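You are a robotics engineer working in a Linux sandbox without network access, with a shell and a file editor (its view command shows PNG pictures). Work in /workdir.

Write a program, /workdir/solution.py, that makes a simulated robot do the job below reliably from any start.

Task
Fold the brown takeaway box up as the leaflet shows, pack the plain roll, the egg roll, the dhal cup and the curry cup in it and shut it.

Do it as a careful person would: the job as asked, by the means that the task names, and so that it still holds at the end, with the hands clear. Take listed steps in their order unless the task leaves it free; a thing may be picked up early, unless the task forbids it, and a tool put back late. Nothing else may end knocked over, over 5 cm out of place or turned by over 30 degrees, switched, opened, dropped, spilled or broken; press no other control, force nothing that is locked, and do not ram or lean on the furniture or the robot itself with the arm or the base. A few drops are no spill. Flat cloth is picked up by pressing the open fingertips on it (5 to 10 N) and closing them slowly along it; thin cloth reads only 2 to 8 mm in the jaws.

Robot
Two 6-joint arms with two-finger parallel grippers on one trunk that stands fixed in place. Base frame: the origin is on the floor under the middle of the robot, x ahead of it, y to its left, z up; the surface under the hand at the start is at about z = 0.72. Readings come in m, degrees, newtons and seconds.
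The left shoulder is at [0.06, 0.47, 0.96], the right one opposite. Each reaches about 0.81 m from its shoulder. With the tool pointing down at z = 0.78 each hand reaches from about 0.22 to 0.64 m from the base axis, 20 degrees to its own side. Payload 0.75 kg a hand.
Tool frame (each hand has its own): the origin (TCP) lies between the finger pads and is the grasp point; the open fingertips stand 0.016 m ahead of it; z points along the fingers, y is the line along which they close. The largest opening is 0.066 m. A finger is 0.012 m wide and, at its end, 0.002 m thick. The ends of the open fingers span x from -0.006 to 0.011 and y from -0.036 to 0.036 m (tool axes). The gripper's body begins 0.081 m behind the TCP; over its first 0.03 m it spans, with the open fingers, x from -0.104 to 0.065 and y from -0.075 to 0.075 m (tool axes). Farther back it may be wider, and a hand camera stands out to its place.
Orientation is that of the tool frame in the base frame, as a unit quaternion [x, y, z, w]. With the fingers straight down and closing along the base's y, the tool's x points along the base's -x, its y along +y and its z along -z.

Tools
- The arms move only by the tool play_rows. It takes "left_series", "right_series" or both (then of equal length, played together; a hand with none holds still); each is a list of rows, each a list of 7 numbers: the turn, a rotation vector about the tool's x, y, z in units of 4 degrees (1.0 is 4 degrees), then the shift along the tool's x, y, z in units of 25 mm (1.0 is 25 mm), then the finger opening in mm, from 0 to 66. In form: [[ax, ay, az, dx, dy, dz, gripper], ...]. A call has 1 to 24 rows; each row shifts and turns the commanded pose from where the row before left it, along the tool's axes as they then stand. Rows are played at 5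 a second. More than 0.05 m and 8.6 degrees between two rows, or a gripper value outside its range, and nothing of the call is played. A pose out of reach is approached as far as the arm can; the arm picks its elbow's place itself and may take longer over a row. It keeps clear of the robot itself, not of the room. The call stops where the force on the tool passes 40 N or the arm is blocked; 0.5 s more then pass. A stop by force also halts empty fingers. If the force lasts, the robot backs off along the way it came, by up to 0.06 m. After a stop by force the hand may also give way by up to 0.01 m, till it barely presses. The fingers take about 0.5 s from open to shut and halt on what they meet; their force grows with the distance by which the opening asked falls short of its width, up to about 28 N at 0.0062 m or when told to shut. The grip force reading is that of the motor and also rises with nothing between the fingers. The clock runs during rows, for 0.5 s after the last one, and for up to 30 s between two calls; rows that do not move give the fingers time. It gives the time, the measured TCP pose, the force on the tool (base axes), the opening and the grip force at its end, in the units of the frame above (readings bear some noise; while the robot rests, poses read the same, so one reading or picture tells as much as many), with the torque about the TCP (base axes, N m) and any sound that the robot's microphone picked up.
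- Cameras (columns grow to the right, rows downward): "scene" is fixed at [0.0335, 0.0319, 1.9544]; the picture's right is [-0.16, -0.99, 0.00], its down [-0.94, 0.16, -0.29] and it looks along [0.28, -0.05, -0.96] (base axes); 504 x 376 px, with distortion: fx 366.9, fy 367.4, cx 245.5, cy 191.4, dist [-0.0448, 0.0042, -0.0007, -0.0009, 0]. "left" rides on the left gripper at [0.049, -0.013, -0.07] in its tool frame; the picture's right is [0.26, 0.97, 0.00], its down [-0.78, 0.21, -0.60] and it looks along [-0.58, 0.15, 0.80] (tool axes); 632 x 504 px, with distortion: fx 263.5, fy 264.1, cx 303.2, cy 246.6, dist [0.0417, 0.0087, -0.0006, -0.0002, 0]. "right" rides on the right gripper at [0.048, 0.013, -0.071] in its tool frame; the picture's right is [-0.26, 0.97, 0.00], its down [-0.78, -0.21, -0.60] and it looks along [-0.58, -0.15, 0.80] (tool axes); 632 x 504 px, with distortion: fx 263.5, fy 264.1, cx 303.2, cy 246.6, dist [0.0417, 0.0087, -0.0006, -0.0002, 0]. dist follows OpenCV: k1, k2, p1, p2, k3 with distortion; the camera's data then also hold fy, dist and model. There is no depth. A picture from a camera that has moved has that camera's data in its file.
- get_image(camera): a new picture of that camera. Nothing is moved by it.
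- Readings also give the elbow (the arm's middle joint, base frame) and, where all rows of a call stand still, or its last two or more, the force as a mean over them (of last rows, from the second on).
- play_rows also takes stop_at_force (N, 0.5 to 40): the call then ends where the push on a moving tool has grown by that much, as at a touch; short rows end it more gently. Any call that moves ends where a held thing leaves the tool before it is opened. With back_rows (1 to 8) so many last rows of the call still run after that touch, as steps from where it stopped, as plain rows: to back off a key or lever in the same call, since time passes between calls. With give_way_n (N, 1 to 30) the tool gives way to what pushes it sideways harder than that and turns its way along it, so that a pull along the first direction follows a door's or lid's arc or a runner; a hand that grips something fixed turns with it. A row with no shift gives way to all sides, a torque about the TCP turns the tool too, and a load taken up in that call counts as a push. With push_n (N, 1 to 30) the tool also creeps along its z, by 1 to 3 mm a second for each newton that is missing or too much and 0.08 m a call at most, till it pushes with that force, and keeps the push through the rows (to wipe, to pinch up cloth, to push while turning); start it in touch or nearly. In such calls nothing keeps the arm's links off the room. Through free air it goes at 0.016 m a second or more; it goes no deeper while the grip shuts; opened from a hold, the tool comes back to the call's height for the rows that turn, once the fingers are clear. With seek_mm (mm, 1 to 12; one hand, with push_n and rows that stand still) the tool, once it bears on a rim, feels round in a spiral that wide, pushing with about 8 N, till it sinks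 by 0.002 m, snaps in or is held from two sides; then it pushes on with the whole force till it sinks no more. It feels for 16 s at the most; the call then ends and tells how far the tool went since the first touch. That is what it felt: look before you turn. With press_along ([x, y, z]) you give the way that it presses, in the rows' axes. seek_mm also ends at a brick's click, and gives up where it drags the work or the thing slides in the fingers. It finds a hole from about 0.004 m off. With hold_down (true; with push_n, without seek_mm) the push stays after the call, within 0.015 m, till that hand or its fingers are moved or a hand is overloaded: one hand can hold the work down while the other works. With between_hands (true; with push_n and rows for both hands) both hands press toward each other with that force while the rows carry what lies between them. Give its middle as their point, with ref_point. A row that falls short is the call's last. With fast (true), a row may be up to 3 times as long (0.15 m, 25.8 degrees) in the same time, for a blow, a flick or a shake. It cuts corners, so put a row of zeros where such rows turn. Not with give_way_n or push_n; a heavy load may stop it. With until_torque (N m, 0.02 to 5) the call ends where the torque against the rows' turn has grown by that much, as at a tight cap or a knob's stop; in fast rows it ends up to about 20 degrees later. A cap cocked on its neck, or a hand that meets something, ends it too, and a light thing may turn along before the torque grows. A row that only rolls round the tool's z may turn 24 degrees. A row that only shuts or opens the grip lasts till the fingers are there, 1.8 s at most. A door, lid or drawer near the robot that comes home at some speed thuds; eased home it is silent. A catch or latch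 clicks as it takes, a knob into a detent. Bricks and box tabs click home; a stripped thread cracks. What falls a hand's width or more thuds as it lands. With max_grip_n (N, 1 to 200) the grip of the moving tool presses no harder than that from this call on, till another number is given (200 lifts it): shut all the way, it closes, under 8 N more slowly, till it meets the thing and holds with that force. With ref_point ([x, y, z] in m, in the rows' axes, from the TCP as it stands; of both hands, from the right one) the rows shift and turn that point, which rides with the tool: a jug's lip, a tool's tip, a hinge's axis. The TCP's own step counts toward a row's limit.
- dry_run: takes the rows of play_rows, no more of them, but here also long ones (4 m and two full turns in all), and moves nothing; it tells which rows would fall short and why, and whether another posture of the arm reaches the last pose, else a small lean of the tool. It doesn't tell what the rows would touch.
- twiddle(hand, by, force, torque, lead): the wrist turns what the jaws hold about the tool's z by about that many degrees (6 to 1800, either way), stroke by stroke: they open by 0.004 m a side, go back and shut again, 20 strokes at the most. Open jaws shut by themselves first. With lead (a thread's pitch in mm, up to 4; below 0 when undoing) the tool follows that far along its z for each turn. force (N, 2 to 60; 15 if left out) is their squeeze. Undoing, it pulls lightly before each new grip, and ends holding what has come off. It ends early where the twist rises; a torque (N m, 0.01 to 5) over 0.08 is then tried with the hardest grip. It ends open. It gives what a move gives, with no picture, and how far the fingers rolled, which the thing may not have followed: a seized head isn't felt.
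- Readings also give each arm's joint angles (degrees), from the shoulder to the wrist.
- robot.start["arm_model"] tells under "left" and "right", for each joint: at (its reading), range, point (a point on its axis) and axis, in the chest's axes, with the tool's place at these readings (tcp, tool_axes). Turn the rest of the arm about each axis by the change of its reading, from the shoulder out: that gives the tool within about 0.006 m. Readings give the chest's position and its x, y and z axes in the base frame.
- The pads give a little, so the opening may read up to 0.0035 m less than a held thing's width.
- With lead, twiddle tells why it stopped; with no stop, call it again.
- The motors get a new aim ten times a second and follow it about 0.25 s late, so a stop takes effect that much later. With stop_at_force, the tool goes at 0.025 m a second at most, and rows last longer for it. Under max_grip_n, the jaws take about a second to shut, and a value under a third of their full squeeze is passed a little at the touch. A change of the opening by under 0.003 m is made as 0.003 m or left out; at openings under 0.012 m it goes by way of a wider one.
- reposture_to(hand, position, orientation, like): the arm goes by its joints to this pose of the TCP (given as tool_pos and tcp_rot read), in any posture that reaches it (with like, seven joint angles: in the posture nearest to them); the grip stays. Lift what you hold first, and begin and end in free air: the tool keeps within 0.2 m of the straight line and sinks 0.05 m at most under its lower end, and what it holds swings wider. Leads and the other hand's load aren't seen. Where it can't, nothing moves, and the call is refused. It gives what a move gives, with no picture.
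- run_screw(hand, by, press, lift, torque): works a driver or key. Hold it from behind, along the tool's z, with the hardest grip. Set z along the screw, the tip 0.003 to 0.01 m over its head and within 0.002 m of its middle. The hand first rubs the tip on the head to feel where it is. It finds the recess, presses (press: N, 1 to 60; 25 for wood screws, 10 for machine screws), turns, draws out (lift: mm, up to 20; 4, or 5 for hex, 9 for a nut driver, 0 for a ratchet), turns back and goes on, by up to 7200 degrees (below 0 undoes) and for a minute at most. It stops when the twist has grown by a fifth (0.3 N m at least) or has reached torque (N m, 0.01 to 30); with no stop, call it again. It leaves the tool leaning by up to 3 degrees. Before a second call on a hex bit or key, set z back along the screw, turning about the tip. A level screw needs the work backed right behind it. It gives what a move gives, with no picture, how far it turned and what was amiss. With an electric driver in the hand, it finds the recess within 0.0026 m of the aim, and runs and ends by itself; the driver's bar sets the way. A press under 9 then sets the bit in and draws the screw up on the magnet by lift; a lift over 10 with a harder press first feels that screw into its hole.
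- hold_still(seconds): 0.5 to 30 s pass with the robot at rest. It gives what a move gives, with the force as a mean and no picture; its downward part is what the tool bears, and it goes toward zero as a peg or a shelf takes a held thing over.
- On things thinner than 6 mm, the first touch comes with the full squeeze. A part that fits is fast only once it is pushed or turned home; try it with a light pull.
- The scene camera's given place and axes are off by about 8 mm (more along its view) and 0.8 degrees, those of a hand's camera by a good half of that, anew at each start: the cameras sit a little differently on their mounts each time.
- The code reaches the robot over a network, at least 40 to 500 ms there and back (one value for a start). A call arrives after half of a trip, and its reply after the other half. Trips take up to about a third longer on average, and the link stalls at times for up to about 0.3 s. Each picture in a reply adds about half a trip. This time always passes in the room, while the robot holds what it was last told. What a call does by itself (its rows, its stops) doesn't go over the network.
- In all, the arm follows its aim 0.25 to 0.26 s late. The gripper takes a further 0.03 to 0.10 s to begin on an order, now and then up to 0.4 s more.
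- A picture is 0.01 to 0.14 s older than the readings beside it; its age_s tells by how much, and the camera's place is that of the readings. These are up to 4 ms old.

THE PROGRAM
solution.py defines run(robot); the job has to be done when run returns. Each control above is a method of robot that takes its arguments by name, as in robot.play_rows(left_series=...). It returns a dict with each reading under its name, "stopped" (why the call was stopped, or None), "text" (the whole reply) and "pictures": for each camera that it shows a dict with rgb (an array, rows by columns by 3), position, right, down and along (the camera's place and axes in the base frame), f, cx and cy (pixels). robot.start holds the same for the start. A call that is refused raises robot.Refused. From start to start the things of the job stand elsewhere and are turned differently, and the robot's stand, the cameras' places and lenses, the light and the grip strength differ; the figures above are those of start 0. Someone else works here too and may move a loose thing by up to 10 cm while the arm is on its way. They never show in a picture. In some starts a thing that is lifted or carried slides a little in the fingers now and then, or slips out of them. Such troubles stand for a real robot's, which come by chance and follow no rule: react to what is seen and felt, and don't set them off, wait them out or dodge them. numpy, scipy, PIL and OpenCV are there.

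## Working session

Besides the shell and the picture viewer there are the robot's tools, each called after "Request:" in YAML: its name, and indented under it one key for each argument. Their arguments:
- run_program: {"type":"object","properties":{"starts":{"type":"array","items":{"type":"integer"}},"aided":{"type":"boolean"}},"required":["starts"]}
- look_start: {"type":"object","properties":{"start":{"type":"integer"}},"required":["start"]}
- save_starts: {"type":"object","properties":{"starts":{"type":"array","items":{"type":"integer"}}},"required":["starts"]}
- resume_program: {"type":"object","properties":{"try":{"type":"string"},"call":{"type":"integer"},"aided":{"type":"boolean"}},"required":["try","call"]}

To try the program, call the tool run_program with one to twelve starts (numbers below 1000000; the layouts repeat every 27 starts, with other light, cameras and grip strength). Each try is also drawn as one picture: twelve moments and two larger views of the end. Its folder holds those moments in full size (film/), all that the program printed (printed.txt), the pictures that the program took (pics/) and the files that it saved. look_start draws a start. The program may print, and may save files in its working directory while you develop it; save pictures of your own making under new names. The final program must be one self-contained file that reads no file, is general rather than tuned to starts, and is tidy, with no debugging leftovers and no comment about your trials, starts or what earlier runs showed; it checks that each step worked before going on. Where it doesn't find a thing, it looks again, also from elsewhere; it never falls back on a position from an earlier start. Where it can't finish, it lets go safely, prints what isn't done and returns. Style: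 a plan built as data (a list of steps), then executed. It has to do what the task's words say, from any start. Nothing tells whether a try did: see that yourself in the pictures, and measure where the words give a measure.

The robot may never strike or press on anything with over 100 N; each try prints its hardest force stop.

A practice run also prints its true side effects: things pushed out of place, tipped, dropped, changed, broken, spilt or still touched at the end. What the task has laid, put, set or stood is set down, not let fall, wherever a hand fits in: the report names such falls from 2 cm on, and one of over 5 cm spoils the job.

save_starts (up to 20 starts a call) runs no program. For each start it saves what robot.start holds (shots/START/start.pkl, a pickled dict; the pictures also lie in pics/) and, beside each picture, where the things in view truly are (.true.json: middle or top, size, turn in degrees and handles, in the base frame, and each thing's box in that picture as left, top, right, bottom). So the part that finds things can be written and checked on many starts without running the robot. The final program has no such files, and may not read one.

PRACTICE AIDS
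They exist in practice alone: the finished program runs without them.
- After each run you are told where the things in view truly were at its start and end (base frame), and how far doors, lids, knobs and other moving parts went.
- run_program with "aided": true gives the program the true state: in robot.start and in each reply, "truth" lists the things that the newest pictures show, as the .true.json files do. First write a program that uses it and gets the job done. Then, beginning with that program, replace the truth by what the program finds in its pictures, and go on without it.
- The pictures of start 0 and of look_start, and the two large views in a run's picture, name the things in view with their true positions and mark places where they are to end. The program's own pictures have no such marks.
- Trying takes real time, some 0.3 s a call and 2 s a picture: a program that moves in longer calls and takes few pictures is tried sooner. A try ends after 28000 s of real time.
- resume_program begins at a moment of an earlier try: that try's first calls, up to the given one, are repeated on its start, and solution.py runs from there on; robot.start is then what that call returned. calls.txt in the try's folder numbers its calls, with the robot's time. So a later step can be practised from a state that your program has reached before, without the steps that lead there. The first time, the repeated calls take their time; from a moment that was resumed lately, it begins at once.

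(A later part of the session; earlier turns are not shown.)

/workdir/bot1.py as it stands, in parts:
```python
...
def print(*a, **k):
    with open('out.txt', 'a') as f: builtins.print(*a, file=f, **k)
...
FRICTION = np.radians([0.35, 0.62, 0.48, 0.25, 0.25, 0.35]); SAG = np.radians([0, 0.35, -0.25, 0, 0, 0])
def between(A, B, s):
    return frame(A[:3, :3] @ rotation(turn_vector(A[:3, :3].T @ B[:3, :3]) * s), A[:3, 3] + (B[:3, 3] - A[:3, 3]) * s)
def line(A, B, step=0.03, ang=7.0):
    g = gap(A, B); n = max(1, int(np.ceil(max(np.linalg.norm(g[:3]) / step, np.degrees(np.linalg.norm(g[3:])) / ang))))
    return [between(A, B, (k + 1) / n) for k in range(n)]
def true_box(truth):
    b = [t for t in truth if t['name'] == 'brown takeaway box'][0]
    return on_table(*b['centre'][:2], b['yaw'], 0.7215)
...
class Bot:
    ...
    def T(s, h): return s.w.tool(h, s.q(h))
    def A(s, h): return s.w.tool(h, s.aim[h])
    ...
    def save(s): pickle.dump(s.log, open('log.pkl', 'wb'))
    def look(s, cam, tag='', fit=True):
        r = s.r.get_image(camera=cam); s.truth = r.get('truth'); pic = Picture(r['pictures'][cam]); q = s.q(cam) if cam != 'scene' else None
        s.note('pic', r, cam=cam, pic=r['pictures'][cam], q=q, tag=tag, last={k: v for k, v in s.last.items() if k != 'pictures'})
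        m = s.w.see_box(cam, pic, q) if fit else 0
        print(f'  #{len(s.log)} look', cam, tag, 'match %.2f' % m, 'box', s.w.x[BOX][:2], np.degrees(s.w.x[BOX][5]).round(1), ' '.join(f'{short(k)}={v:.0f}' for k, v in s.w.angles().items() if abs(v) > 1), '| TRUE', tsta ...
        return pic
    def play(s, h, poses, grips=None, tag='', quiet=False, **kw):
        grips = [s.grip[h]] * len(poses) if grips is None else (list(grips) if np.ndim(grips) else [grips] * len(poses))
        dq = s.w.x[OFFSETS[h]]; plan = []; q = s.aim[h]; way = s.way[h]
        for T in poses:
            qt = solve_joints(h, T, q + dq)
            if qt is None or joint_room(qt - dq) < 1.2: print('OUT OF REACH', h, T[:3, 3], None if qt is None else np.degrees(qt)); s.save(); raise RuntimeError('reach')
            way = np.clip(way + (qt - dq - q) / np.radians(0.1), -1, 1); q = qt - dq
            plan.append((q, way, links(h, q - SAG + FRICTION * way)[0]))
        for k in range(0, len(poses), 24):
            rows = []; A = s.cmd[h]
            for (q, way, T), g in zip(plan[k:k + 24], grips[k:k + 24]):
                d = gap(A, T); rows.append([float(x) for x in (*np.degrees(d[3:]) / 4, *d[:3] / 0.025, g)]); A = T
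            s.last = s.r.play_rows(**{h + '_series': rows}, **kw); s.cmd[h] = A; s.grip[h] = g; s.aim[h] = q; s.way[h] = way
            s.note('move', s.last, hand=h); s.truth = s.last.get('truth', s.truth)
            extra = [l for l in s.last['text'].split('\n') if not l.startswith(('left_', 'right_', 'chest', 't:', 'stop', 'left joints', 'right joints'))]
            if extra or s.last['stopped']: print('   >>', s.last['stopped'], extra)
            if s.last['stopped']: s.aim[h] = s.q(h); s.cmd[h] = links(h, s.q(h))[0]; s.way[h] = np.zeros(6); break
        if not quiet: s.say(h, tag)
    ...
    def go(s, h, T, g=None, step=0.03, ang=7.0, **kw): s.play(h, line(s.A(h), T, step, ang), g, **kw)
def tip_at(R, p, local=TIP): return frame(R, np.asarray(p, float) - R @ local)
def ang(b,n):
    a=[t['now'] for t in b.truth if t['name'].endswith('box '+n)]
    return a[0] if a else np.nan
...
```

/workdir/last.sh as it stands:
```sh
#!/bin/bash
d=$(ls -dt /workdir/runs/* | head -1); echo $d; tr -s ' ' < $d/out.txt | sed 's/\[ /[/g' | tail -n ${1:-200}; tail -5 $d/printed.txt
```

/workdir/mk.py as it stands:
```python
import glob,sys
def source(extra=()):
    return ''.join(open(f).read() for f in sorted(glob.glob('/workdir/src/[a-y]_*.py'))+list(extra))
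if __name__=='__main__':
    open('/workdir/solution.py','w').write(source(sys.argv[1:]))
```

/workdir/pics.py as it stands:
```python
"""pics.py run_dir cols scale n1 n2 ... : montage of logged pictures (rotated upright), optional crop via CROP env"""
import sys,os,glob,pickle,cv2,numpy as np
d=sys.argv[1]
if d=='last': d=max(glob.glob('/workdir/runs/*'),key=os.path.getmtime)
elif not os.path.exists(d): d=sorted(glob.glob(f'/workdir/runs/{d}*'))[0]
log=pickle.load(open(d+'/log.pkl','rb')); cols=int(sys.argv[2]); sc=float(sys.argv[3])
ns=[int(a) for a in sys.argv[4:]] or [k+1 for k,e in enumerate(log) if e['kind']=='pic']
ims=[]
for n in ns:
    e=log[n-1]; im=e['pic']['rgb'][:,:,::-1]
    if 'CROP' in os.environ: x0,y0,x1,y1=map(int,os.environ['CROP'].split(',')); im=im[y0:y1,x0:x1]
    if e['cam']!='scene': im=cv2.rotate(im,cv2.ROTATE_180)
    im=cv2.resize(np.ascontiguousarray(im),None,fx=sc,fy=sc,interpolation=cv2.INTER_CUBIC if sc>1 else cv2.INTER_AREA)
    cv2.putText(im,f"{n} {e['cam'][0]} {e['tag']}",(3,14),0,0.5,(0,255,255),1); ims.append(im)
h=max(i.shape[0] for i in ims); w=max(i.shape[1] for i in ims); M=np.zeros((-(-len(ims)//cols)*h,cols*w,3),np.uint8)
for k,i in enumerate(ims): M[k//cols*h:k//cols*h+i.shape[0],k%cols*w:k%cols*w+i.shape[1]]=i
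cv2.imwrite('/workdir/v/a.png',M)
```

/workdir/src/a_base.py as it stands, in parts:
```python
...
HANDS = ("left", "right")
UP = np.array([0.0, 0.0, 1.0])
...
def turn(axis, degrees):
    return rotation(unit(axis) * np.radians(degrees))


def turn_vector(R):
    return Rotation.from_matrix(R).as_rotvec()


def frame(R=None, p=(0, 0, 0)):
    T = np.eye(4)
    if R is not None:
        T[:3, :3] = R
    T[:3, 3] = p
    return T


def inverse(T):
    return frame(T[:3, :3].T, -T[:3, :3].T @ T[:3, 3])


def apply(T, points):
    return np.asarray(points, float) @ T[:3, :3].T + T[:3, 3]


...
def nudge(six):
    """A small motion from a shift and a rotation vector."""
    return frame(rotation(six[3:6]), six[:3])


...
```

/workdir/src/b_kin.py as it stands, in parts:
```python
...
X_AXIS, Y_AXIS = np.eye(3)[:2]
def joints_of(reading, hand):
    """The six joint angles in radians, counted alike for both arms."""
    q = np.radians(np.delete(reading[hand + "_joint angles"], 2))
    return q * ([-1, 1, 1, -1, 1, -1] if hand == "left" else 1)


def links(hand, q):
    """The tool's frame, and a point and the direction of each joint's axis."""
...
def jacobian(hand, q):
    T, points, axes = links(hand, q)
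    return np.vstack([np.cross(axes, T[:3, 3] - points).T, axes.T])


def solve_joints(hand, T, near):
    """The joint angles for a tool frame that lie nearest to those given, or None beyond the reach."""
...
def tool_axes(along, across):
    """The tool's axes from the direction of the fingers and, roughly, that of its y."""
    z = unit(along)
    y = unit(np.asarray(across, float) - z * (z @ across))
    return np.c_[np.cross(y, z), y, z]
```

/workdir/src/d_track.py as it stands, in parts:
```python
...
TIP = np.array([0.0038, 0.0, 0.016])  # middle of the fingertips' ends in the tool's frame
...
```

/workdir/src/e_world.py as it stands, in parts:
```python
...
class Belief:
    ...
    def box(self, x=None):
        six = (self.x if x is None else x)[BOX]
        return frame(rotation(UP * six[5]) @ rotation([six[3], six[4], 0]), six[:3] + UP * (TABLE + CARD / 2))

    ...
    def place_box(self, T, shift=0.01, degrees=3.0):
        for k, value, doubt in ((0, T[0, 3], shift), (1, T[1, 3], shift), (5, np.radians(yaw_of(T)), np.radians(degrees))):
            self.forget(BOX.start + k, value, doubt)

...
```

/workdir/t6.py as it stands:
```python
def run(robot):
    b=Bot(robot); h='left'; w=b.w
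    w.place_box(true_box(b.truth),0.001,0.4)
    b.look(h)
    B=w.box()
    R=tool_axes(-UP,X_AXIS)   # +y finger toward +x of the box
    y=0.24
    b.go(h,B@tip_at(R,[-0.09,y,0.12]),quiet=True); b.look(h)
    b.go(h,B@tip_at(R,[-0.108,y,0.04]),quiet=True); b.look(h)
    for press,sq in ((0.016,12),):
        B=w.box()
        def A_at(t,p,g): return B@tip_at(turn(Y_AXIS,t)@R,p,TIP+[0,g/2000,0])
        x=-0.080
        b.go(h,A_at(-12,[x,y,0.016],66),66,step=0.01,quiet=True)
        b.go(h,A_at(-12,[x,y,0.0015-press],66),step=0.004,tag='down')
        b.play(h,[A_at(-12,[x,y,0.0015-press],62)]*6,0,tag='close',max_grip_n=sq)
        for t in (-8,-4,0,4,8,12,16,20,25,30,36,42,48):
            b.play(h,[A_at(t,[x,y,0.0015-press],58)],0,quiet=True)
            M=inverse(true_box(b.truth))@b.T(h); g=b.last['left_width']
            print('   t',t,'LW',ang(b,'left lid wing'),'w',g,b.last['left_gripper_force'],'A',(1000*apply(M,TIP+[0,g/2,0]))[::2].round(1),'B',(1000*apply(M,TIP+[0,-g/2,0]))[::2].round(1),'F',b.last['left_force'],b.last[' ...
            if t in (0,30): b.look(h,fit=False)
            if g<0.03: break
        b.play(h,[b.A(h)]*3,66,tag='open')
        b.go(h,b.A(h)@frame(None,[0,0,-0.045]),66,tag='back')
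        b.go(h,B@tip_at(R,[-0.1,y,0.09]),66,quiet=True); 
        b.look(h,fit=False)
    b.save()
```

Request:
run_program:
  starts: [25]
  aided: true

```text
start 25: the program crashed; ended at 13 s after 10 calls; force stops 3, the hardest at 58 N; side effects: none; picture: runs/015_start25/film.png
truly, at the start (base frame, m): brown takeaway box middle [0.463, 0.152, 0.721], turned 15.0 degrees; plain roll middle [0.565, -0.051, 0.733], turned -90.0 degrees; brown takeaway box inside top [0.462, 0.154, 0.723], turned 15.0 degrees; egg roll middle [0.476, -0.16, 0.733], turned -92.0 degrees; dhal cup middle [0.364, -0.063, 0.734], turned 105.0 degrees; curry cup middle [0.35, -0.146, 0.734], turned -71.0 degrees; brown takeaway box left side middle [0.344, 0.121, 0.721], turned to 0.0 degrees (shut 90.0, open 0.0); brown takeaway box left back ear middle [0.316, 0.224, 0.721], turned to 0.0 degrees (shut 90.0, open 0.0); brown takeaway box back wall middle [0.435, 0.257, 0.721], turned to -0.0 degrees (shut 90.0, open 0.0); brown takeaway box left front ear middle [0.372, 0.017, 0.721], turned to -0.0 degrees (shut 90.0, open 0.0); brown takeaway box left lid wing middle [0.299, 0.331, 0.721], turned to 0.0 degrees (shut 90.0, open 0.0); brown takeaway box front wall middle [0.491, 0.048, 0.721], turned to -0.0 degrees (shut 90.0, open 0.0); brown takeaway box lid middle [0.408, 0.357, 0.721], turned to 0.0 degrees (shut 90.0, open 0.0); brown takeaway box wall top middle [0.499, 0.019, 0.721], turned to -0.0 degrees (shut 90.0, open 0.0); brown takeaway box right side middle [0.582, 0.184, 0.721], turned to 0.0 degrees (shut 90.0, open 0.0); brown takeaway box right back ear middle [0.554, 0.288, 0.721], turned to 0.0 degrees (shut 90.0, open 0.0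)
truly, at the end (base frame, m): brown takeaway box middle [0.472, 0.152, 0.722], turned 15.0 degrees; plain roll middle [0.565, -0.052, 0.733], turned -89.0 degrees; brown takeaway box inside top [0.472, 0.154, 0.723], turned 15.0 degrees; egg roll middle [0.476, -0.16, 0.733], turned -92.0 degrees; dhal cup middle [0.364, -0.063, 0.734], turned 105.0 degrees; curry cup middle [0.35, -0.146, 0.734], turned -71.0 degrees; brown takeaway box left lid wing middle [0.307, 0.329, 0.722], turned to 1.0 degrees (shut 90.0, open 0.0); brown takeaway box lid middle [0.417, 0.356, 0.721], turned to 0.0 degrees (shut 90.0, open 0.0); brown takeaway box left back ear middle [0.325, 0.223, 0.722], turned to 0.0 degrees (shut 90.0, open 0.0); brown takeaway box lid flap middle [0.391, 0.451, 0.722], turned to 0.2 degrees (shut 90.0, open 0.0); brown takeaway box back wall middle [0.444, 0.256, 0.722], turned to -0.0 degrees (shut 90.0, open 0.0); brown takeaway box right lid wing middle [0.524, 0.389, 0.722], turned to 0.0 degrees (shut 90.0, open 0.0); brown takeaway box left side middle [0.354, 0.12, 0.722], turned to 0.0 degrees (shut 90.0, open 0.0); brown takeaway box right back ear middle [0.563, 0.288, 0.722], turned to 0.0 degrees (shut 90.0, open 0.0); brown takeaway box left front ear middle [0.382, 0.016, 0.722], turned to 0.0 degrees (shut 90.0, open 0.0); brown takeaway box right side middle [0.591, 0.184, 0.722], turned to 0.0 degrees (shut 90.0, open 0.0)
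truly, parts that move: brown takeaway box left side turns from 90 (shut) to 0 (open) degrees: 0 at the start, 0 to 0 on the way, 0 at the end; brown takeaway box left back ear turns from 90 (shut) to 0 (open) degrees: 0 at the start, 0 to 0 on the way, 0 at the end; brown takeaway box back wall turns from 90 (shut) to 0 (open) degrees: -0 at the start, -0 to -0 on the way, -0 at the end; brown takeaway box left front ear turns from 90 (shut) to 0 (open) degrees: -0 at the start, -0 to -0 on the way, 0 at the end; brown takeaway box left lid wing turns from 90 (shut) to 0 (open) degrees: 0 at the start, 0 to 3.9 on the way, 1 at the end; brown takeaway box front wall turns from 90 (shut) to 0 (open) degrees: -0 at the start, -0 to -0 on the way, -0 at the end; brown takeaway box lid turns from 90 (shut) to 0 (open) degrees: 0 at the start, 0 to 0 on the way, 0 at the end; brown takeaway box wall top turns from 90 (shut) to 0 (open) degrees: -0 at the start, -0 to -0 on the way, -0 at the end
Traceback (most recent call last):
  File "solution.py", line 557, in run
    b.play(h,[A_at(t,[x,y,0.0015-press],58)],0,quiet=True)
    ~~~~~~^^^^^^^^^^^^^^^^^^^^^^^^^^^^^^^^^^^^^^^^^^^^^^^^
  File "solution.py", line 523, in play
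    s.last = s.r.play_rows(**{h + '_series': rows}, **kw); s.cmd[h] = A; s.grip[h] = g; s.aim[h] = q; s.way[h] = way
             ~~~~~~~~~~~~~^^^^^^^^^^^^^^^^^^^^^^^^^^^^^^^
Refused: row 1 steps farther than a row can; nothing moved
```

```bash
cd /workdir && ./last.sh
```

```text
/workdir/runs/015_start25
 #1 look left match 0.96 box [0.4631 0.152 ] 15.0 | TRUE box=[0.463, 0.152, 0.721],15.0,tilt0
 #3 look left match 0.96 box [0.4631 0.1521] 14.9 | TRUE box=[0.463, 0.152, 0.721],15.0,tilt0
 #5 look left match 0.95 box [0.4631 0.152 ] 14.9 | TRUE box=[0.463, 0.152, 0.721],15.0,tilt0
 >> stopped in row 8 (left hand): the force on the tool passed its limit at 49 N (the readings are from after the stop); the commanded pose is now the measured one []
#7 down l aim [-106.5 233.3 -7. ] err [0. 0. 0.] [0. 0. 0.] F [-0.5 1. 4.2] w 0.066 0.0 box=[0.469, 0.152, 0.722],15.0,tilt0
 >> stopped in row 3 (left hand): the force on the tool passed its limit at 48 N (the readings are from after the stop); the commanded pose is now the measured one []
#8 close l aim [-103.4 233.2 -6.4] err [0. 0. 0.] [0. 0. 0.] F [-1.1 -0.5 3.6] w 0.0605 0.3 box=[0.469, 0.152, 0.722],15.0,tilt0
 >> stopped in row 1 (left hand): the force on the tool passed its limit at 58 N (the readings are from after the stop); the commanded pose is now the measured one []
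 t -8 LW 3.9 w 0.0552 1.0 A [-81.4 2.2] B [-135.4 -9.2] F [1.2, -0.8, 0.5] [0.14, -0.05, -0.01]
    return self._answer()
           ~~~~~~~~~~~~^^
Refused: row 1 steps farther than a row can; nothing moved
```

```bash
cd /workdir && cat > an5.py <<'EOF'
from dev import *
import glob
D=[]
for d in sorted(glob.glob('runs/0*')):
    try: log=pickle.load(open(d+'/log.pkl','rb'))
    except Exception: continue
    if int(d[5:8])<7: continue
    for e in log:
        if e['kind']!='move': continue
        r=e['r']
        if r['stopped'] or 'reach' in r['text']: break
        for h in HANDS:
            if h!=e['hand']: continue
            q=joints_of(r,h); qc=solve_joints(h,e['cmd'][h],q)
            tau=jacobian(h,q).T@np.r_[r[h+'_force'],r[h+'_wrist_torque']]
            D.append(np.r_[np.degrees(qc-q),-tau])
D=np.array(D); print(len(D))
im=np.full((500,900,3),255,np.uint8)
for j in range(6):
    x,y=D[:,j],D[:,6+j]; A=np.c_[np.radians(x),np.ones(len(x))]; c=np.linalg.lstsq(A,y,rcond=None)[0]
    c2=np.linalg.lstsq(np.c_[y,np.ones(len(x))],np.radians(x),rcond=None)[0]
    print(j,'kp',c.round(2),'inverse fit',round(1/c2[0],1),'res',(y-A@c).std().round(2),'x range',x.min().round(2),x.max().round(2),'tau',y.min().round(2),y.max().round(2))
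    for a,b in zip(x,y): cv2.circle(im,(int(j%3*300+150+a/abs(x).max()*140),int(j//3*250+125-b/abs(y).max()*115)),2,(200,0,0),-1)
    cv2.line(im,(j%3*300+10,j//3*250+125),(j%3*300+290,j//3*250+125),(0,0,0)); cv2.line(im,(j%3*300+150,j//3*250+10),(j%3*300+150,j//3*250+240),(0,0,0))
cv2.imwrite('v/a.png',im)
EOF
python3 an5.py
```

```text
132
0 kp [80.94  0.03] inverse fit 104.4 res 0.45 x range -2.93 0.82 tau -5.0 0.68
1 kp [147.12   1.94] inverse fit 288.3 res 2.32 x range -1.69 2.18 tau -1.77 10.7
2 kp [156.41  -0.51] inverse fit 193.4 res 0.88 x range -1.17 2.11 tau -2.84 4.26
3 kp [ 5.16 -0.05] inverse fit 112.0 res 0.2 x range -1.08 1.53 tau -0.67 0.45
4 kp [73.95  0.28] inverse fit 197.9 res 1.2 x range -2.57 0.6 tau -4.39 3.56
5 kp [ 5.33 -0.01] inverse fit 26.6 res 0.09 x range -1.48 0.95 tau -0.39 0.35
```

View /workdir/v/a.png

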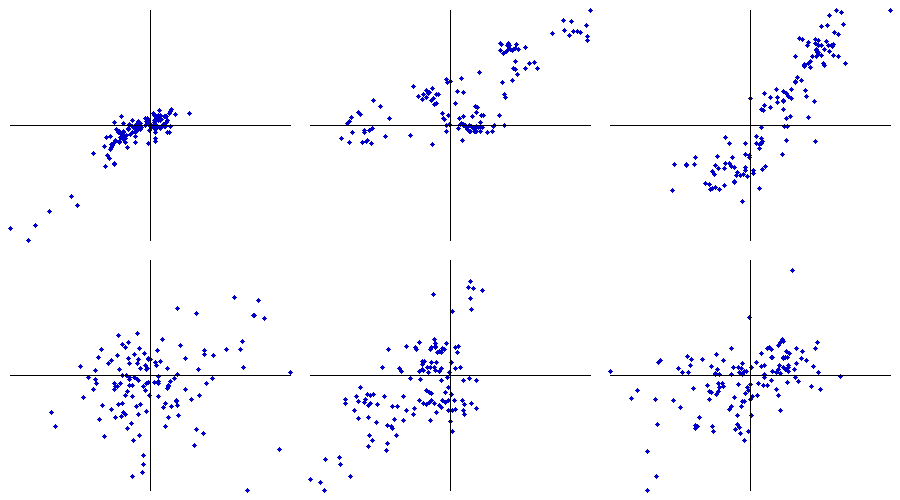

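```bash
cd /workdir && cat > an5.py <<'EOF'
from dev import *
import glob
from scipy.optimize import least_squares
G=[]
for d in sorted(glob.glob('runs/0*')):
    try: log=pickle.load(open(d+'/log.pkl','rb'))
    except Exception: continue
    if int(d[5:8])<7: continue
    for h in HANDS:
        D=[]
        for e in log:
            if e['kind']!='move': continue
            r=e['r']
            if r['stopped'] or 'reach' in r['text']: break
            if h!=e['hand']: continue
            q=joints_of(r,h)
            tau=-jacobian(h,q).T@np.r_[r[h+'_force'],r[h+'_wrist_torque']]
            D.append((q,e['cmd'][h],tau))
        if len(D)>6: G.append((d,h,log[0]['cmd'][h],D))
print(log[1]['r']['text'])
for d,h,C0,D in G:
    def dev(six): return np.array([solve_joints(h,C0@nudge(six)@inverse(C0)@C,q)-q for q,C,t in D])
    tau=np.array([t for q,C,t in D])
    kp=np.array([100,265,200,30,100,20.])
    f=lambda six:(dev(six)-tau/kp).ravel()
    s=least_squares(f,np.zeros(6)); R=np.degrees(s.fun.reshape(-1,6))
    print(d,h,len(D),(s.x[:3]*1000).round(1),np.degrees(s.x[3:]).round(2),'start tilt',np.degrees(turn_vector(C0[:3,:3].T@tool_axes(-UP,Y_AXIS))).round(2),'res',R.std(0).round(2),'raw',np.degrees(f(np.zeros(6)).reshape(-1,6)).std(0).round(2))
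    if '010' in d or '014' in d: print(np.c_[np.degrees(dev(s.x)),tau].round(2)[:22])
EOF
python3 an5.py
```

```text
t: 3.3
left_tool_pos: [0.3758, 0.1818, 0.965]
left_tcp_rot: [0.001, 1.0, 0.007, -0.007]
left_force: [2.2, -3.4, 1.8]
left_wrist_torque: [0.09, 0.02, -0.01]
left_width: 0.066
left_gripper_force: 0.1
left_joint angles: [42.4, 15.8, 0.0, 87.2, 0.0, 78.1, 42.2]
left_elbow: [0.1629, 0.3759, 1.2321]
right_tool_pos: [0.4351, -0.0166, 0.8969]
right_tcp_rot: [-0.427, 0.837, 0.156, 0.304]
right_force: [-0.3, 1.7, 2.0]
right_wrist_torque: [-0.06, 0.07, 0.01]
right_width: 0.066
right_gripper_force: 0.0
right_joint angles: [49.3, 28.9, 0.0, 89.7, 8.5, 21.8, -11.6]
right_elbow: [0.1889, -0.32, 1.194]
right joints allow a turn about the tool's z of: [180.0, -160.0]
chest position: [-0.0, -0.0001, 0.9602]
chest axes: [[1.0, 0.0, 0.0], [0.0, 1.0, 0.0], [0.0, 0.0, 1.0]]
runs/007_start0 left 23 [-1.2  0.1  1. ] [-0.17  0.32 -0.15] start tilt [ 0.32 -0.95 -0.2 ] res [0.28 0.59 0.22 0.47 0.61 0.42] raw [0.29 0.59 0.22 0.49 0.61 0.42]
runs/009_start0 left 26 [-0.8  0.4 -1.1] [-0.08 -0.2  -0.37] start tilt [ 0.32 -0.95 -0.2 ] res [0.27 0.39 0.27 0.34 0.5  0.26] raw [0.28 0.4  0.27 0.48 0.51 0.51]
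runs/010_start0 left 42 [-1.5  0.   1.1] [-0.17  0.53 -0.27] start tilt [ 0.32 -0.95 -0.2 ] res [0.21 0.51 0.28 0.37 0.62 0.27] raw [0.21 0.51 0.26 0.38 0.62 0.28]
[[-0.15  0.83 -0.75 -0.15  0.15  0.02  0.   -0.17 -1.61 -0.02 -1.08  0.03]
 [ 0.21  1.11 -1.24  0.08  0.06  0.04 -0.06 -0.09 -1.5   0.07 -0.99  0.09]
 [ 0.43  0.83 -0.77 -0.43  0.37  0.25  0.39 -0.56 -2.32  0.07 -1.35  0.01]
 [ 0.23  2.52 -0.26 -0.21 -1.93 -0.04  0.13  9.26 -1.9  -0.02 -4.39  0.07]
 [ 0.13  2.32  0.34 -0.21 -1.63 -0.14 -0.26  8.7  -0.07  0.07 -3.42 -0.14]
 [-0.59  1.28  0.95  0.39 -1.33 -0.88 -0.68  7.37  2.95 -0.08 -0.84 -0.11]
 [-0.52  1.41  0.69  0.09 -0.93 -0.53 -0.32  7.13  2.35 -0.04 -1.11 -0.17]
 [-0.47  1.17  1.11 -0.01 -1.52 -0.5  -0.42  7.6   2.53 -0.12 -1.1  -0.19]
 [-0.42  1.36  0.8  -0.3  -0.99 -0.21 -0.55  6.91  2.63 -0.23 -0.74 -0.2 ]
 [-0.58  1.38  0.78  0.26 -1.05 -0.66 -0.18  6.98  2.53 -0.18 -0.78 -0.18]
 [-0.43  1.4   0.85 -0.31 -1.1  -0.04 -0.32  7.5   2.58 -0.06 -0.75 -0.08]
 [-0.18  1.41  0.29 -0.25 -0.43  0.08 -0.31  4.74  0.57 -0.09 -0.82 -0.03]
 [-0.18 -0.82  0.51  0.06  0.17 -0.26 -0.1  -0.29  1.64 -0.06  1.03  0.05]
 [ 0.25  0.41 -0.09 -0.34  0.07  0.08 -0.19 -0.02 -1.53 -0.07 -0.98  0.06]
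 [ 0.25  0.63 -0.45 -0.17  0.24  0.16  0.03 -0.01 -1.75 -0.06 -1.24  0.  ]
 [ 0.25  2.27  0.26 -0.34 -2.    0.16 -0.19  8.31 -1.1   0.11 -4.09 -0.12]
 [ 0.05  2.17  0.36  0.16 -1.9  -0.44  0.28  9.68  1.05  0.21 -3.23 -0.04]
 [-0.37  1.21  1.01 -0.07 -1.53 -0.33 -0.6   7.51  2.92 -0.07 -0.93 -0.11]
 [-0.29  1.32  0.89 -0.1  -1.35 -0.24  0.04  7.37  2.2   0.04 -1.35 -0.18]
 [-0.42  1.46  0.64  0.26 -1.06 -0.66 -0.3   7.07  2.27 -0.02 -1.09 -0.14]
 [-0.07  1.33  0.67  0.03 -1.16 -0.2  -0.21  7.04  2.14 -0.04 -1.06 -0.11]
 [ 0.04 -0.91  0.41 -0.77  0.14  0.57 -0.02 -0.5   1.58  0.05  1.21  0.09]]
runs/011_start0 left 9 [-0.8  0.7  0.3] [ 0.09 -0.    0.05] start tilt [ 0.32 -0.95 -0.2 ] res [0.2  0.72 0.39 0.35 0.63 0.33] raw [0.21 0.72 0.4  0.36 0.63 0.33]
runs/013_start12 left 12 [-0.4 -1.2  3.1] [-0.03  1.02  0.11] start tilt [ 1.1  -0.86 -0.2 ] res [0.24 0.98 0.34 0.31 1.11 0.28] raw [0.23 0.97 0.33 0.31 1.1  0.26]
runs/014_start25 left 10 [-2.   0.7 -5.6] [ 1.12 -0.15 -0.13] start tilt [ 0.94 -1.04 -0.2 ] res [0.36 0.39 0.26 0.8  0.49 0.26] raw [0.26 0.47 0.26 0.75 0.58 0.3 ]
[[ 0.59  0.37  0.26 -0.49 -0.24  0.6   0.13  0.8   0.86  0.15  0.12  0.05]
 [ 0.51  0.39  0.3  -0.16  0.13  0.13 -0.04  1.04  1.15  0.35  0.16  0.02]
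 [ 0.55  0.73 -1.07  0.52  0.63 -0.25  0.49  0.09 -1.2  -0.43 -0.65  0.05]
 [-0.24  1.18 -0.47  0.14 -0.92  0.34 -0.34  4.84 -1.88 -0.67 -1.66  0.2 ]
 [-1.86  0.13  0.56 -0.42 -0.85 -0.02 -3.49  3.58  1.27 -0.32 -0.48  0.07]
 [-1.99  0.18  0.55  0.34 -0.43  0.14 -3.12  2.68  2.17  0.33  0.3   0.02]
 [-2.74  0.23  0.7   0.28 -0.3   0.19 -4.37  2.8   3.01  0.43  0.98  0.01]
 [-2.91  0.3   0.91  0.11  0.06  0.22 -5.    3.02  2.72  0.2   1.07  0.01]
 [-3.28  0.38  0.97  0.03  0.22  0.23 -4.48  2.81  2.98  0.45  1.05 -0.04]
 [-2.37 -0.33  0.61  0.26  1.22 -0.67 -3.75  0.61  3.05  0.35  2.49 -0.17]]
```

```bash
cd /workdir && python3 - <<'EOF'
s=open('bot1.py').read()
s=s.replace("def play(s, h, poses, grips=None, tag='', quiet=False, **kw):","def play(s, h, poses, grips=None, tag='', quiet=False, force=None, at=TIP, **kw):")
s=s.replace("""        for T in poses:
            qt = solve""","""        forces = np.broadcast_to(np.zeros(3) if force is None else force, (len(poses), 3))
        for T, F in zip(poses, forces):
            qt = solve""")
s=s.replace("""            plan.append((q, way, links(h, q - SAG + FRICTION * way)[0]))""","""            load = jacobian(h, qt).T @ np.r_[F, np.cross(T[:3, :3] @ at, F)] / STIFF
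            plan.append((q, way, links(h, q - SAG + FRICTION * way + load)[0]))""")
s=s.replace("def between(","STIFF = np.array([90, 300, 220, 30, 75, 15.])\ndef between(",1)
open('bot1.py','w').write(s)
s=open('t6.py').read()
s=s.replace("for press,sq in ((0.016,12),):","for press,sq in ((22,12),):")
s=s.replace("b.go(h,A_at(-12,[x,y,0.0015-press],66),step=0.004,tag='down')","kw=dict(force=-press*UP,at=TIP+[0,0.03,0]); b.go(h,A_at(-12,[x,y,0.0015],66),step=0.004,tag='down'); b.play(h,[b.A(h)]*3,tag='press',force=np.outer([.3,.7,1],-press*UP),at=kw['at'])")
s=s.replace("0.0015-press","0.0015").replace("max_grip_n=sq)","max_grip_n=sq,**kw)").replace("58)],0,quiet=True)","58)],0,quiet=True,**kw)")
open('t6.py','w').write(s)
EOF
python3 mk.py bot1.py t6.py
```

```text
(no output)
```

Request:
run_program:
  starts: [25]
  aided: true

```text
start 25: the program ran to its end; ended at 36 s after 28 calls; force stops 0; side effects: order box lid is still touched; picture: runs/016_start25/film.png
truly, at the start (base frame, m): brown takeaway box middle [0.463, 0.152, 0.721], turned 15.0 degrees; plain roll middle [0.565, -0.051, 0.733], turned -90.0 degrees; brown takeaway box inside top [0.462, 0.154, 0.723], turned 15.0 degrees; egg roll middle [0.476, -0.16, 0.733], turned -92.0 degrees; dhal cup middle [0.364, -0.063, 0.734], turned 105.0 degrees; curry cup middle [0.35, -0.146, 0.734], turned -71.0 degrees; brown takeaway box left side middle [0.344, 0.121, 0.721], turned to 0.0 degrees (shut 90.0, open 0.0); brown takeaway box left back ear middle [0.316, 0.224, 0.721], turned to 0.0 degrees (shut 90.0, open 0.0); brown takeaway box back wall middle [0.435, 0.257, 0.721], turned to -0.0 degrees (shut 90.0, open 0.0); brown takeaway box left front ear middle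 [0.372, 0.017, 0.721], turned to -0.0 degrees (shut 90.0, open 0.0); brown takeaway box left lid wing middle [0.299, 0.331, 0.721], turned to 0.0 degrees (shut 90.0, open 0.0); brown takeaway box front wall middle [0.491, 0.048, 0.721], turned to -0.0 degrees (shut 90.0, open 0.0); brown takeaway box lid middle [0.408, 0.357, 0.721], turned to 0.0 degrees (shut 90.0, open 0.0); brown takeaway box wall top middle [0.499, 0.019, 0.721], turned to -0.0 degrees (shut 90.0, open 0.0); brown takeaway box right side middle [0.582, 0.184, 0.721], turned to 0.0 degrees (shut 90.0, open 0.0); brown takeaway box right back ear middle [0.554, 0.288, 0.721], turned to 0.0 degrees (shut 90.0, open 0.0)
truly, at the end (base frame, m): brown takeaway box middle [0.46, 0.154, 0.876], turned 14.0 degrees; plain roll middle [0.566, -0.053, 0.733], turned -88.0 degrees; brown takeaway box inside top [0.459, 0.156, 0.877], turned 14.0 degrees; egg roll middle [0.476, -0.16, 0.733], turned -92.0 degrees; dhal cup middle [0.364, -0.063, 0.734], turned 105.0 degrees; curry cup middle [0.35, -0.146, 0.734], turned -71.0 degrees; brown takeaway box left lid wing middle [0.325, 0.34, 0.803], turned to 30.5 degrees (shut 90.0, open 0.0); brown takeaway box lid middle [0.396, 0.355, 0.885], turned to -4.2 degrees (shut 90.0, open 0.0); brown takeaway box lid flap middle [0.371, 0.45, 0.886], turned to 0.6 degrees (shut 90.0, open 0.0); brown takeaway box left back ear middle [0.353, 0.237, 0.785], turned to 0.0 degrees (shut 90.0, open 0.0); brown takeaway box back wall middle [0.424, 0.256, 0.884], turned to -3.1 degrees (shut 90.0, open 0.0); brown takeaway box right lid wing middle [0.46, 0.375, 0.976], turned to 0.0 degrees (shut 90.0, open 0.0); brown takeaway box left side middle [0.39, 0.137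, 0.776], turned to 0.0 degrees (shut 90.0, open 0.0); brown takeaway box right back ear middle [0.493, 0.273, 0.984], turned to 0.0 degrees (shut 90.0, open 0.0); brown takeaway box inner wall middle [0.519, -0.002, 0.862], turned to -0.0 degrees (shut 90.0, open 0.0); brown takeaway box wall top middle [0.509, 0.025, 0.865], turned to -0.0 degrees (shut 90.0, open 0.0)
truly, parts that move: brown takeaway box left side turns from 90 (shut) to 0 (open) degrees: 0 at the start, 0 to 0 on the way, 0 at the end; brown takeaway box left back ear turns from 90 (shut) to 0 (open) degrees: 0 at the start, 0 to 0 on the way, 0 at the end; brown takeaway box back wall turns from 90 (shut) to 0 (open) degrees: -0 at the start, -3.1 to -0 on the way, -3.1 at the end; brown takeaway box left front ear turns from 90 (shut) to 0 (open) degrees: -0 at the start, -0 to -0 on the way, 0 at the end; brown takeaway box left lid wing turns from 90 (shut) to 0 (open) degrees: 0 at the start, 0 to 63.7 on the way, 30.5 at the end; brown takeaway box front wall turns from 90 (shut) to 0 (open) degrees: -0 at the start, -0 to -0 on the way, -0 at the end; brown takeaway box lid turns from 90 (shut) to 0 (open) degrees: 0 at the start, -4.7 to 0 on the way, -4.2 at the end; brown takeaway box wall top turns from 90 (shut) to 0 (open) degrees: -0 at the start, -0 to -0 on the way, -0 at the end
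```

```bash
cd /workdir && ./last.sh
```

```text
/workdir/runs/016_start25
 #1 look left match 0.96 box [0.4631 0.152 ] 15.0 | TRUE box=[0.463, 0.152, 0.721],15.0,tilt0
 #3 look left match 0.96 box [0.4631 0.1521] 14.9 | TRUE box=[0.463, 0.152, 0.721],15.0,tilt0
 #5 look left match 0.95 box [0.4631 0.152 ] 15.0 | TRUE box=[0.463, 0.152, 0.721],15.0,tilt0
#7 down l aim [-112.3 240. -5.4] err [1.9 -4.4 2.7] [-0.5 -0.2 -0. ] F [-1.6 3.4 4.3] w 0.066 0.0 box=[0.463, 0.152, 0.721],15.0,tilt0
#8 press l aim [-112.3 240. -5.4] err [0.3 -5.2 -0.5] [-0.9 0.1 0.1] F [1.1 -0.9 7.3] w 0.066 0.1 box=[0.463, 0.152, 0.722],15.0,tilt0
#9 close l aim [-110.3 240. -4.9] err [1. -5. 0.3] [-0.9 0.1 0. ] F [-3.4 -0.5 10.4] w 0.0565 10.4 box=[0.461, 0.153, 0.722],15.0,tilt0
 t -8 LW 7.1 w 0.0499 6.9 A [-85.8 1.8] B [-135.3 -4.5] F [-1.6, -0.4, 3.7] [0.12, -0.11, -0.06]
 t -4 LW 12.5 w 0.0418 9.7 A [-92.1 2.1] B [-133.9 -0.1] F [-1.9, 0.9, 2.3] [0.13, -0.15, -0.03]
 t 0 LW 16.5 w 0.041 9.8 A [-92.6 2.2] B [-133.6 2.8] F [-3.7, 2.8, 21.0] [0.45, -0.55, -0.06]
 #13 look left match 0.00 box [0.4631 0.152 ] 15.0 | TRUE LLW=17 box=[0.46, 0.154, 0.722],14.0,tilt0
 t 4 LW 20.6 w 0.041 10.0 A [-92.2 2.6] B [-133. 6.] F [-3.3, 2.0, 17.6] [0.37, -0.55, 0.05]
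 t 8 LW 24.6 w 0.041 10.2 A [-92.3 2.6] B [-132.8 8.9] F [-2.3, 2.9, 15.7] [0.33, -0.46, 0.03]
 t 12 LW 28.6 w 0.041 9.6 A [-92.2 2.4] B [-132.1 11.6] F [-3.3, 3.1, 17.1] [0.4, -0.43, 0.03]
 t 16 LW 32.6 w 0.041 9.6 A [-92.4 2.4] B [-131.6 14.4] F [-4.3, 2.7, 12.9] [0.39, -0.41, 0.12]
 t 20 LW 36.6 w 0.041 9.5 A [-91.5 2.6] B [-129.9 17.1] F [-4.4, 3.9, 11.4] [0.4, -0.34, 0.19]
 t 25 LW 41.1 w 0.0409 10.5 A [-91.3 2.9] B [-128.3 20.4] F [-5.1, 4.5, 11.7] [0.4, -0.35, 0.18]
 t 30 LW 46.4 w 0.0407 9.4 A [-91.7 2.7] B [-126.8 23.4] F [-7.1, 2.1, 10.6] [0.25, -0.25, 0.14]
 #21 look left match 0.00 box [0.4631 0.152 ] 15.0 | TRUE LLW=46 box=[0.46, 0.154, 0.722],14.0,tilt0
 t 36 LW 52.3 w 0.0405 10.0 A [-91.8 2.6] B [-124.4 26.7] F [-7.4, 1.0, 9.9] [0.09, -0.23, 0.08]
 t 42 LW 58.0 w 0.0404 9.5 A [-91.1 3.1] B [-121.1 30.2] F [-9.3, 1.7, 12.0] [0.3, -0.15, 0.15]
 t 48 LW 63.7 w 0.0403 9.6 A [-90.6 2.8] B [-117.6 32.7] F [-7.7, 2.1, 11.9] [0.17, -0.15, 0.08]
#25 open l aim [-99.4 240. 23.1] err [-6. -0.1 2.5] [-0. 1.7 -0.4] F [-4. 2.5 6.7] w 0.0647 0.0 LLW=30 box=[0.466, 0.154, 0.722],14.0,tilt0
#26 back l aim [-66. 240. 53.2] err [-1.3 -1.4 0.1] [-0.5 0.2 0.1] F [-0.5 -0.6 -4.2] w 0.066 0.1 LLW=30 lid=-5 LF=1 BW=-2 box=[0.505, 0.164, 0.741],14.0,tilt6
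 #28 look left match 0.00 box [0.4631 0.152 ] 15.0 | TRUE LLW=30 lid=-4 LF=1 BW=-3 box=[0.462, 0.155, 0.875],14.0,tilt53
```

```bash
cd /workdir && CROP=100,130,520,400 python3 pics.py last 3 0.9 13 21 28
```

```text
(no output)
```

View /workdir/v/a.png

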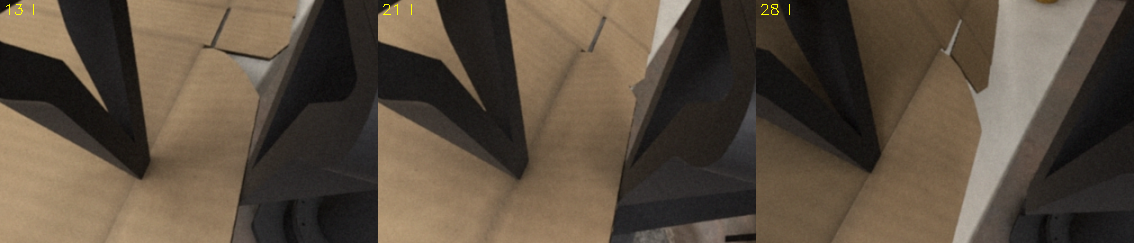

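```bash
cd /workdir && cat runs/016_start25/calls.txt | sed -n 20,28p | cut -c1-150; cat >> bot1.py <<'EOF'
def resume(robot, run, n):
    """Bot state as it was after log entry n of an earlier run."""
    log = pickle.loads(RESUME); e = log[-1]
    st = robot.start; pics = st.get('pictures'); st['pictures'] = {}
    if 'left_width' not in st: st.update([x for x in log if x['kind'] == 'move'][-1]['r'])
    b = Bot(robot); b.cmd = dict(e['cmd']); b.aim = dict(e['aim']); b.w.x = e['x'].copy(); b.w.P = e['P'].copy(); b.w.mounts = dict(e['mounts'])
    b.log = [dict(kind='old')] * n
    return b
EOF
cat > res.py <<'EOF'
"""res.py runprefix n -> writes r_state.py holding the logged state"""
import sys,glob,pickle
d=sorted(glob.glob(f'/workdir/runs/{sys.argv[1]}*'))[0]; n=int(sys.argv[2])
log=pickle.load(open(d+'/log.pkl','rb'))[:n]
keep=[{k:v for k,v in e.items() if k!='pic'} for e in log if e['kind']!='old'][-3:]
open('/workdir/r_state.py','w').write('RESUME=%r\n'%pickle.dumps(keep))
EOF
python3 res.py 016 24
cat > t8.py <<'EOF'
def run(robot):
    b=resume(robot,'016',24); h='left'; w=b.w; B=w.box()
    R=tool_axes(-UP,X_AXIS); y=0.24; x=-0.080
    def A_at(t,p,g): return B@tip_at(turn(Y_AXIS,t)@R,p,TIP+[0,g/2000,0])
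    kw=dict(force=-22*UP,at=TIP+[0,0.03,0]); b.grip[h]=0
    for t in (42,36,30,24,18,12,6):
        b.play(h,[A_at(t,[x,y,0.0015],58)],0,tag=f't{t}',**kw)
    b.play(h,[b.A(h)]*3,66,tag='open')
    b.go(h,b.A(h)@frame(None,[0,0,-0.045]),66,tag='back')
    b.play(h,[b.A(h)]*24,66,tag='wait')
    b.look(h,fit=False)
    b.save()
EOF
python3 mk.py bot1.py r_state.py t8.py
```

```text
20 25.5 s play_rows
21 25.8 s get_image
22 27.5 s play_rows
23 29.0 s play_rows
24 30.5 s play_rows
25 31.8 s play_rows
26 33.0 s play_rows
27 35.2 s play_rows
28 35.5 s get_image
```

Request:
resume_program:
  try: "016_start25"
  call: 24
  aided: true

```text
start 25: the program ran to its end; ended at 49 s after 11 calls; force stops 0; side effects: none; picture: runs/017_start25/film.png
truly, at the start (base frame, m): brown takeaway box middle [0.463, 0.152, 0.721], turned 15.0 degrees; plain roll middle [0.565, -0.051, 0.733], turned -90.0 degrees; brown takeaway box inside top [0.462, 0.154, 0.723], turned 15.0 degrees; egg roll middle [0.476, -0.16, 0.733], turned -92.0 degrees; dhal cup middle [0.364, -0.063, 0.734], turned 105.0 degrees; curry cup middle [0.35, -0.146, 0.734], turned -71.0 degrees; brown takeaway box left side middle [0.344, 0.121, 0.721], turned to 0.0 degrees (shut 90.0, open 0.0); brown takeaway box left back ear middle [0.316, 0.224, 0.721], turned to 0.0 degrees (shut 90.0, open 0.0); brown takeaway box back wall middle [0.435, 0.257, 0.721], turned to -0.0 degrees (shut 90.0, open 0.0); brown takeaway box left front ear middle [0.372, 0.017, 0.721], turned to -0.0 degrees (shut 90.0, open 0.0); brown takeaway box left lid wing middle [0.299, 0.331, 0.721], turned to 0.0 degrees (shut 90.0, open 0.0); brown takeaway box front wall middle [0.491, 0.048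, 0.721], turned to -0.0 degrees (shut 90.0, open 0.0); brown takeaway box lid middle [0.408, 0.357, 0.721], turned to 0.0 degrees (shut 90.0, open 0.0); brown takeaway box wall top middle [0.499, 0.019, 0.721], turned to -0.0 degrees (shut 90.0, open 0.0); brown takeaway box right side middle [0.582, 0.184, 0.721], turned to 0.0 degrees (shut 90.0, open 0.0); brown takeaway box right back ear middle [0.554, 0.288, 0.721], turned to 0.0 degrees (shut 90.0, open 0.0)
truly, at the end (base frame, m): brown takeaway box middle [0.462, 0.153, 0.722], turned 14.0 degrees; plain roll middle [0.565, -0.051, 0.733], turned -90.0 degrees; brown takeaway box inside top [0.462, 0.155, 0.723], turned 14.0 degrees; egg roll middle [0.476, -0.16, 0.733], turned -92.0 degrees; dhal cup middle [0.364, -0.063, 0.734], turned 105.0 degrees; curry cup middle [0.35, -0.146, 0.734], turned -71.0 degrees; brown takeaway box left lid wing middle [0.303, 0.335, 0.73], turned to 23.4 degrees (shut 90.0, open 0.0); brown takeaway box lid middle [0.411, 0.358, 0.721], turned to 0.0 degrees (shut 90.0, open 0.0); brown takeaway box left back ear middle [0.317, 0.228, 0.722], turned to 0.0 degrees (shut 90.0, open 0.0); brown takeaway box lid flap middle [0.388, 0.454, 0.722], turned to 0.1 degrees (shut 90.0, open 0.0); brown takeaway box back wall middle [0.436, 0.258, 0.722], turned to -0.0 degrees (shut 90.0, open 0.0); brown takeaway box right lid wing middle [0.52, 0.389, 0.722], turned to 0.0 degrees (shut 90.0, open 0.0); brown takeaway box left side middle [0.342, 0.124, 0.722], turned to 0.0 degrees (shut 90.0, open 0.0); brown takeaway box right back ear middle [0.556, 0.287, 0.722], turned to 0.0 degrees (shut 90.0, open 0.0); brown takeaway box left front ear middle [0.368, 0.019, 0.722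], turned to 0.0 degrees (shut 90.0, open 0.0); brown takeaway box right side middle [0.582, 0.183, 0.722], turned to 0.0 degrees (shut 90.0, open 0.0)
truly, parts that move: brown takeaway box left side turns from 90 (shut) to 0 (open) degrees: 0 at the start, 0 to 0 on the way, 0 at the end; brown takeaway box left back ear turns from 90 (shut) to 0 (open) degrees: 0 at the start, 0 to 0 on the way, 0 at the end; brown takeaway box back wall turns from 90 (shut) to 0 (open) degrees: -0 at the start, -0 to -0 on the way, -0 at the end; brown takeaway box left front ear turns from 90 (shut) to 0 (open) degrees: -0 at the start, -0 to -0 on the way, 0 at the end; brown takeaway box left lid wing turns from 90 (shut) to 0 (open) degrees: 0 at the start, 0 to 63.7 on the way, 23.4 at the end; brown takeaway box front wall turns from 90 (shut) to 0 (open) degrees: -0 at the start, -0 to -0 on the way, -0 at the end; brown takeaway box lid turns from 90 (shut) to 0 (open) degrees: 0 at the start, 0 to 0 on the way, 0 at the end; brown takeaway box wall top turns from 90 (shut) to 0 (open) degrees: -0 at the start, -0 to -0 on the way, -0 at the end
```

```bash
cd /workdir && ./last.sh
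```

```text
/workdir/runs/017_start25
#25 t42 l aim [-101.6 240. 20.9] err [-2.3 1. -5. ] [-0. -0.6 -1.2] F [1.8 -1.3 3.1] w 0.0396 9.7 LLW=58 box=[0.461, 0.153, 0.722],14.0,tilt0
#26 t36 l aim [-103.5 240. 18.5] err [-1.9 0.9 -3.6] [-0.1 -0.5 -1. ] F [0.8 -1.1 4.1] w 0.0384 10.1 LLW=52 box=[0.461, 0.153, 0.722],14.0,tilt0
#27 t30 l aim [-105.1 240. 16. ] err [-2.2 1.4 -2.8] [-0.2 -0.1 -1. ] F [2.8 -0.8 4. ] w 0.0383 9.7 LLW=47 box=[0.461, 0.153, 0.722],14.0,tilt0
#28 t24 l aim [-106.5 240. 13.3] err [-2.2 1.4 -2. ] [-0.1 0.1 -0.8] F [3. -0.5 4.8] w 0.0378 9.6 LLW=41 box=[0.461, 0.153, 0.722],14.0,tilt0
#29 t18 l aim [-107.6 240. 10.5] err [-2.5 0.9 -1.1] [-0.3 0.4 -0.7] F [4.5 -0.7 4.3] w 0.0378 9.9 LLW=35 box=[0.462, 0.153, 0.722],14.0,tilt0
#30 t12 l aim [-108.4 240. 7.5] err [-2.4 0.8 -0.2] [-0.2 0.1 -0.4] F [3.1 -0.9 6.5] w 0.0373 9.9 LLW=29 box=[0.462, 0.153, 0.722],14.0,tilt0
#31 t6 l aim [-108.8 240. 4.5] err [-3.4 0.3 0.5] [-0.1 0.4 -0.1] F [3.6 -0.4 6.2] w 0.037 9.9 LLW=24 box=[0.462, 0.153, 0.722],14.0,tilt0
#32 open l aim [-108.8 240. 4.5] err [-3.6 -1. 1.2] [-0.3 0.2 0.1] F [0.7 -0.3 -3.1] w 0.066 0.1 LLW=23 box=[0.462, 0.153, 0.722],14.0,tilt0
#33 back l aim [-104.1 240. 49.3] err [0.3 -2.1 1.1] [-0.5 -0.1 0.2] F [-1.5 0. -4.6] w 0.066 0.0 LLW=23 box=[0.462, 0.153, 0.722],14.0,tilt0
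#34 wait l aim [-104.1 240. 49.3] err [1.4 -3.1 2.6] [-0.6 -0.3 0.2] F [-0.2 -0.8 -4.2] w 0.066 0.0 LLW=23 box=[0.462, 0.153, 0.722],14.0,tilt0
 #35 look left match 0.00 box [0.4631 0.152 ] 15.0 | TRUE LLW=23 box=[0.462, 0.153, 0.722],14.0,tilt0
```

```bash
cd /workdir
cat > t6.py <<'EOF'
def run(robot):
    b=Bot(robot); h='left'; w=b.w
    w.place_box(true_box(b.truth),0.001,0.4)
    b.look(h)
    B=w.box()
    R=tool_axes(-UP,X_AXIS)   # +y finger toward +x of the box
    b.go(h,B@tip_at(R,[0.1,0,0.10]),quiet=True); b.look(h)
    b.go(h,B@tip_at(R,[0.122,0,0.03]),quiet=True); b.look(h)
    def rep(t):
        Bt=true_box(b.truth); M=inverse(Bt)@b.T(h); g=b.last['left_width']
        print('   t',t,'RS',ang(b,'right side'),'w',g,b.last['left_gripper_force'],'A',(1000*apply(M,TIP+[0,-g/2,0]))[::2].round(1),'B',(1000*apply(M,TIP+[0,g/2,0]))[::2].round(1),'F',(Bt[:3,:3].T@b.last['left_force']).round(1),'Ty',(Bt[:3,:3].T@b.last['left_wrist_torque'])[1].round(2))
    for t0,sq in ((-3,14),):
        B=w.box()
        def A_at(t,x,z,g): return B@tip_at(turn(Y_AXIS,-t)@R,[x,0,z],TIP+[0,-g/2000,0])
        x=0.088; kw=dict(force=-20*UP,at=TIP,quiet=True)
        b.go(h,A_at(-6,x,0.015,66),66,step=0.01,quiet=True)
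        b.go(h,A_at(-6,x,0.004,66),step=0.004,quiet=True); rep('touch')
        for t in (-6,-5,-4,-3,-2,-1,0,-1,-2,t0):
            b.play(h,[A_at(t,x,max(0.0015,-0.0015-0.066*np.sin(np.radians(t))),66)]*2,66,**kw); rep(t)
        b.play(h,[A_at(t0,x+0.005,0.0015,56)]*6,0,max_grip_n=sq,**kw); rep('closed')
        for t in (-1,1,4,8,12,16,22,28,35,42,49,56):
            b.play(h,[A_at(t,0.0965,0.0015,52)],0,**kw); rep(t)
            if b.last['left_width']<0.04: break
        b.look(h,fit=False)
    b.save()
EOF
python3 mk.py bot1.py t6.py
```

```text
(no output)
```

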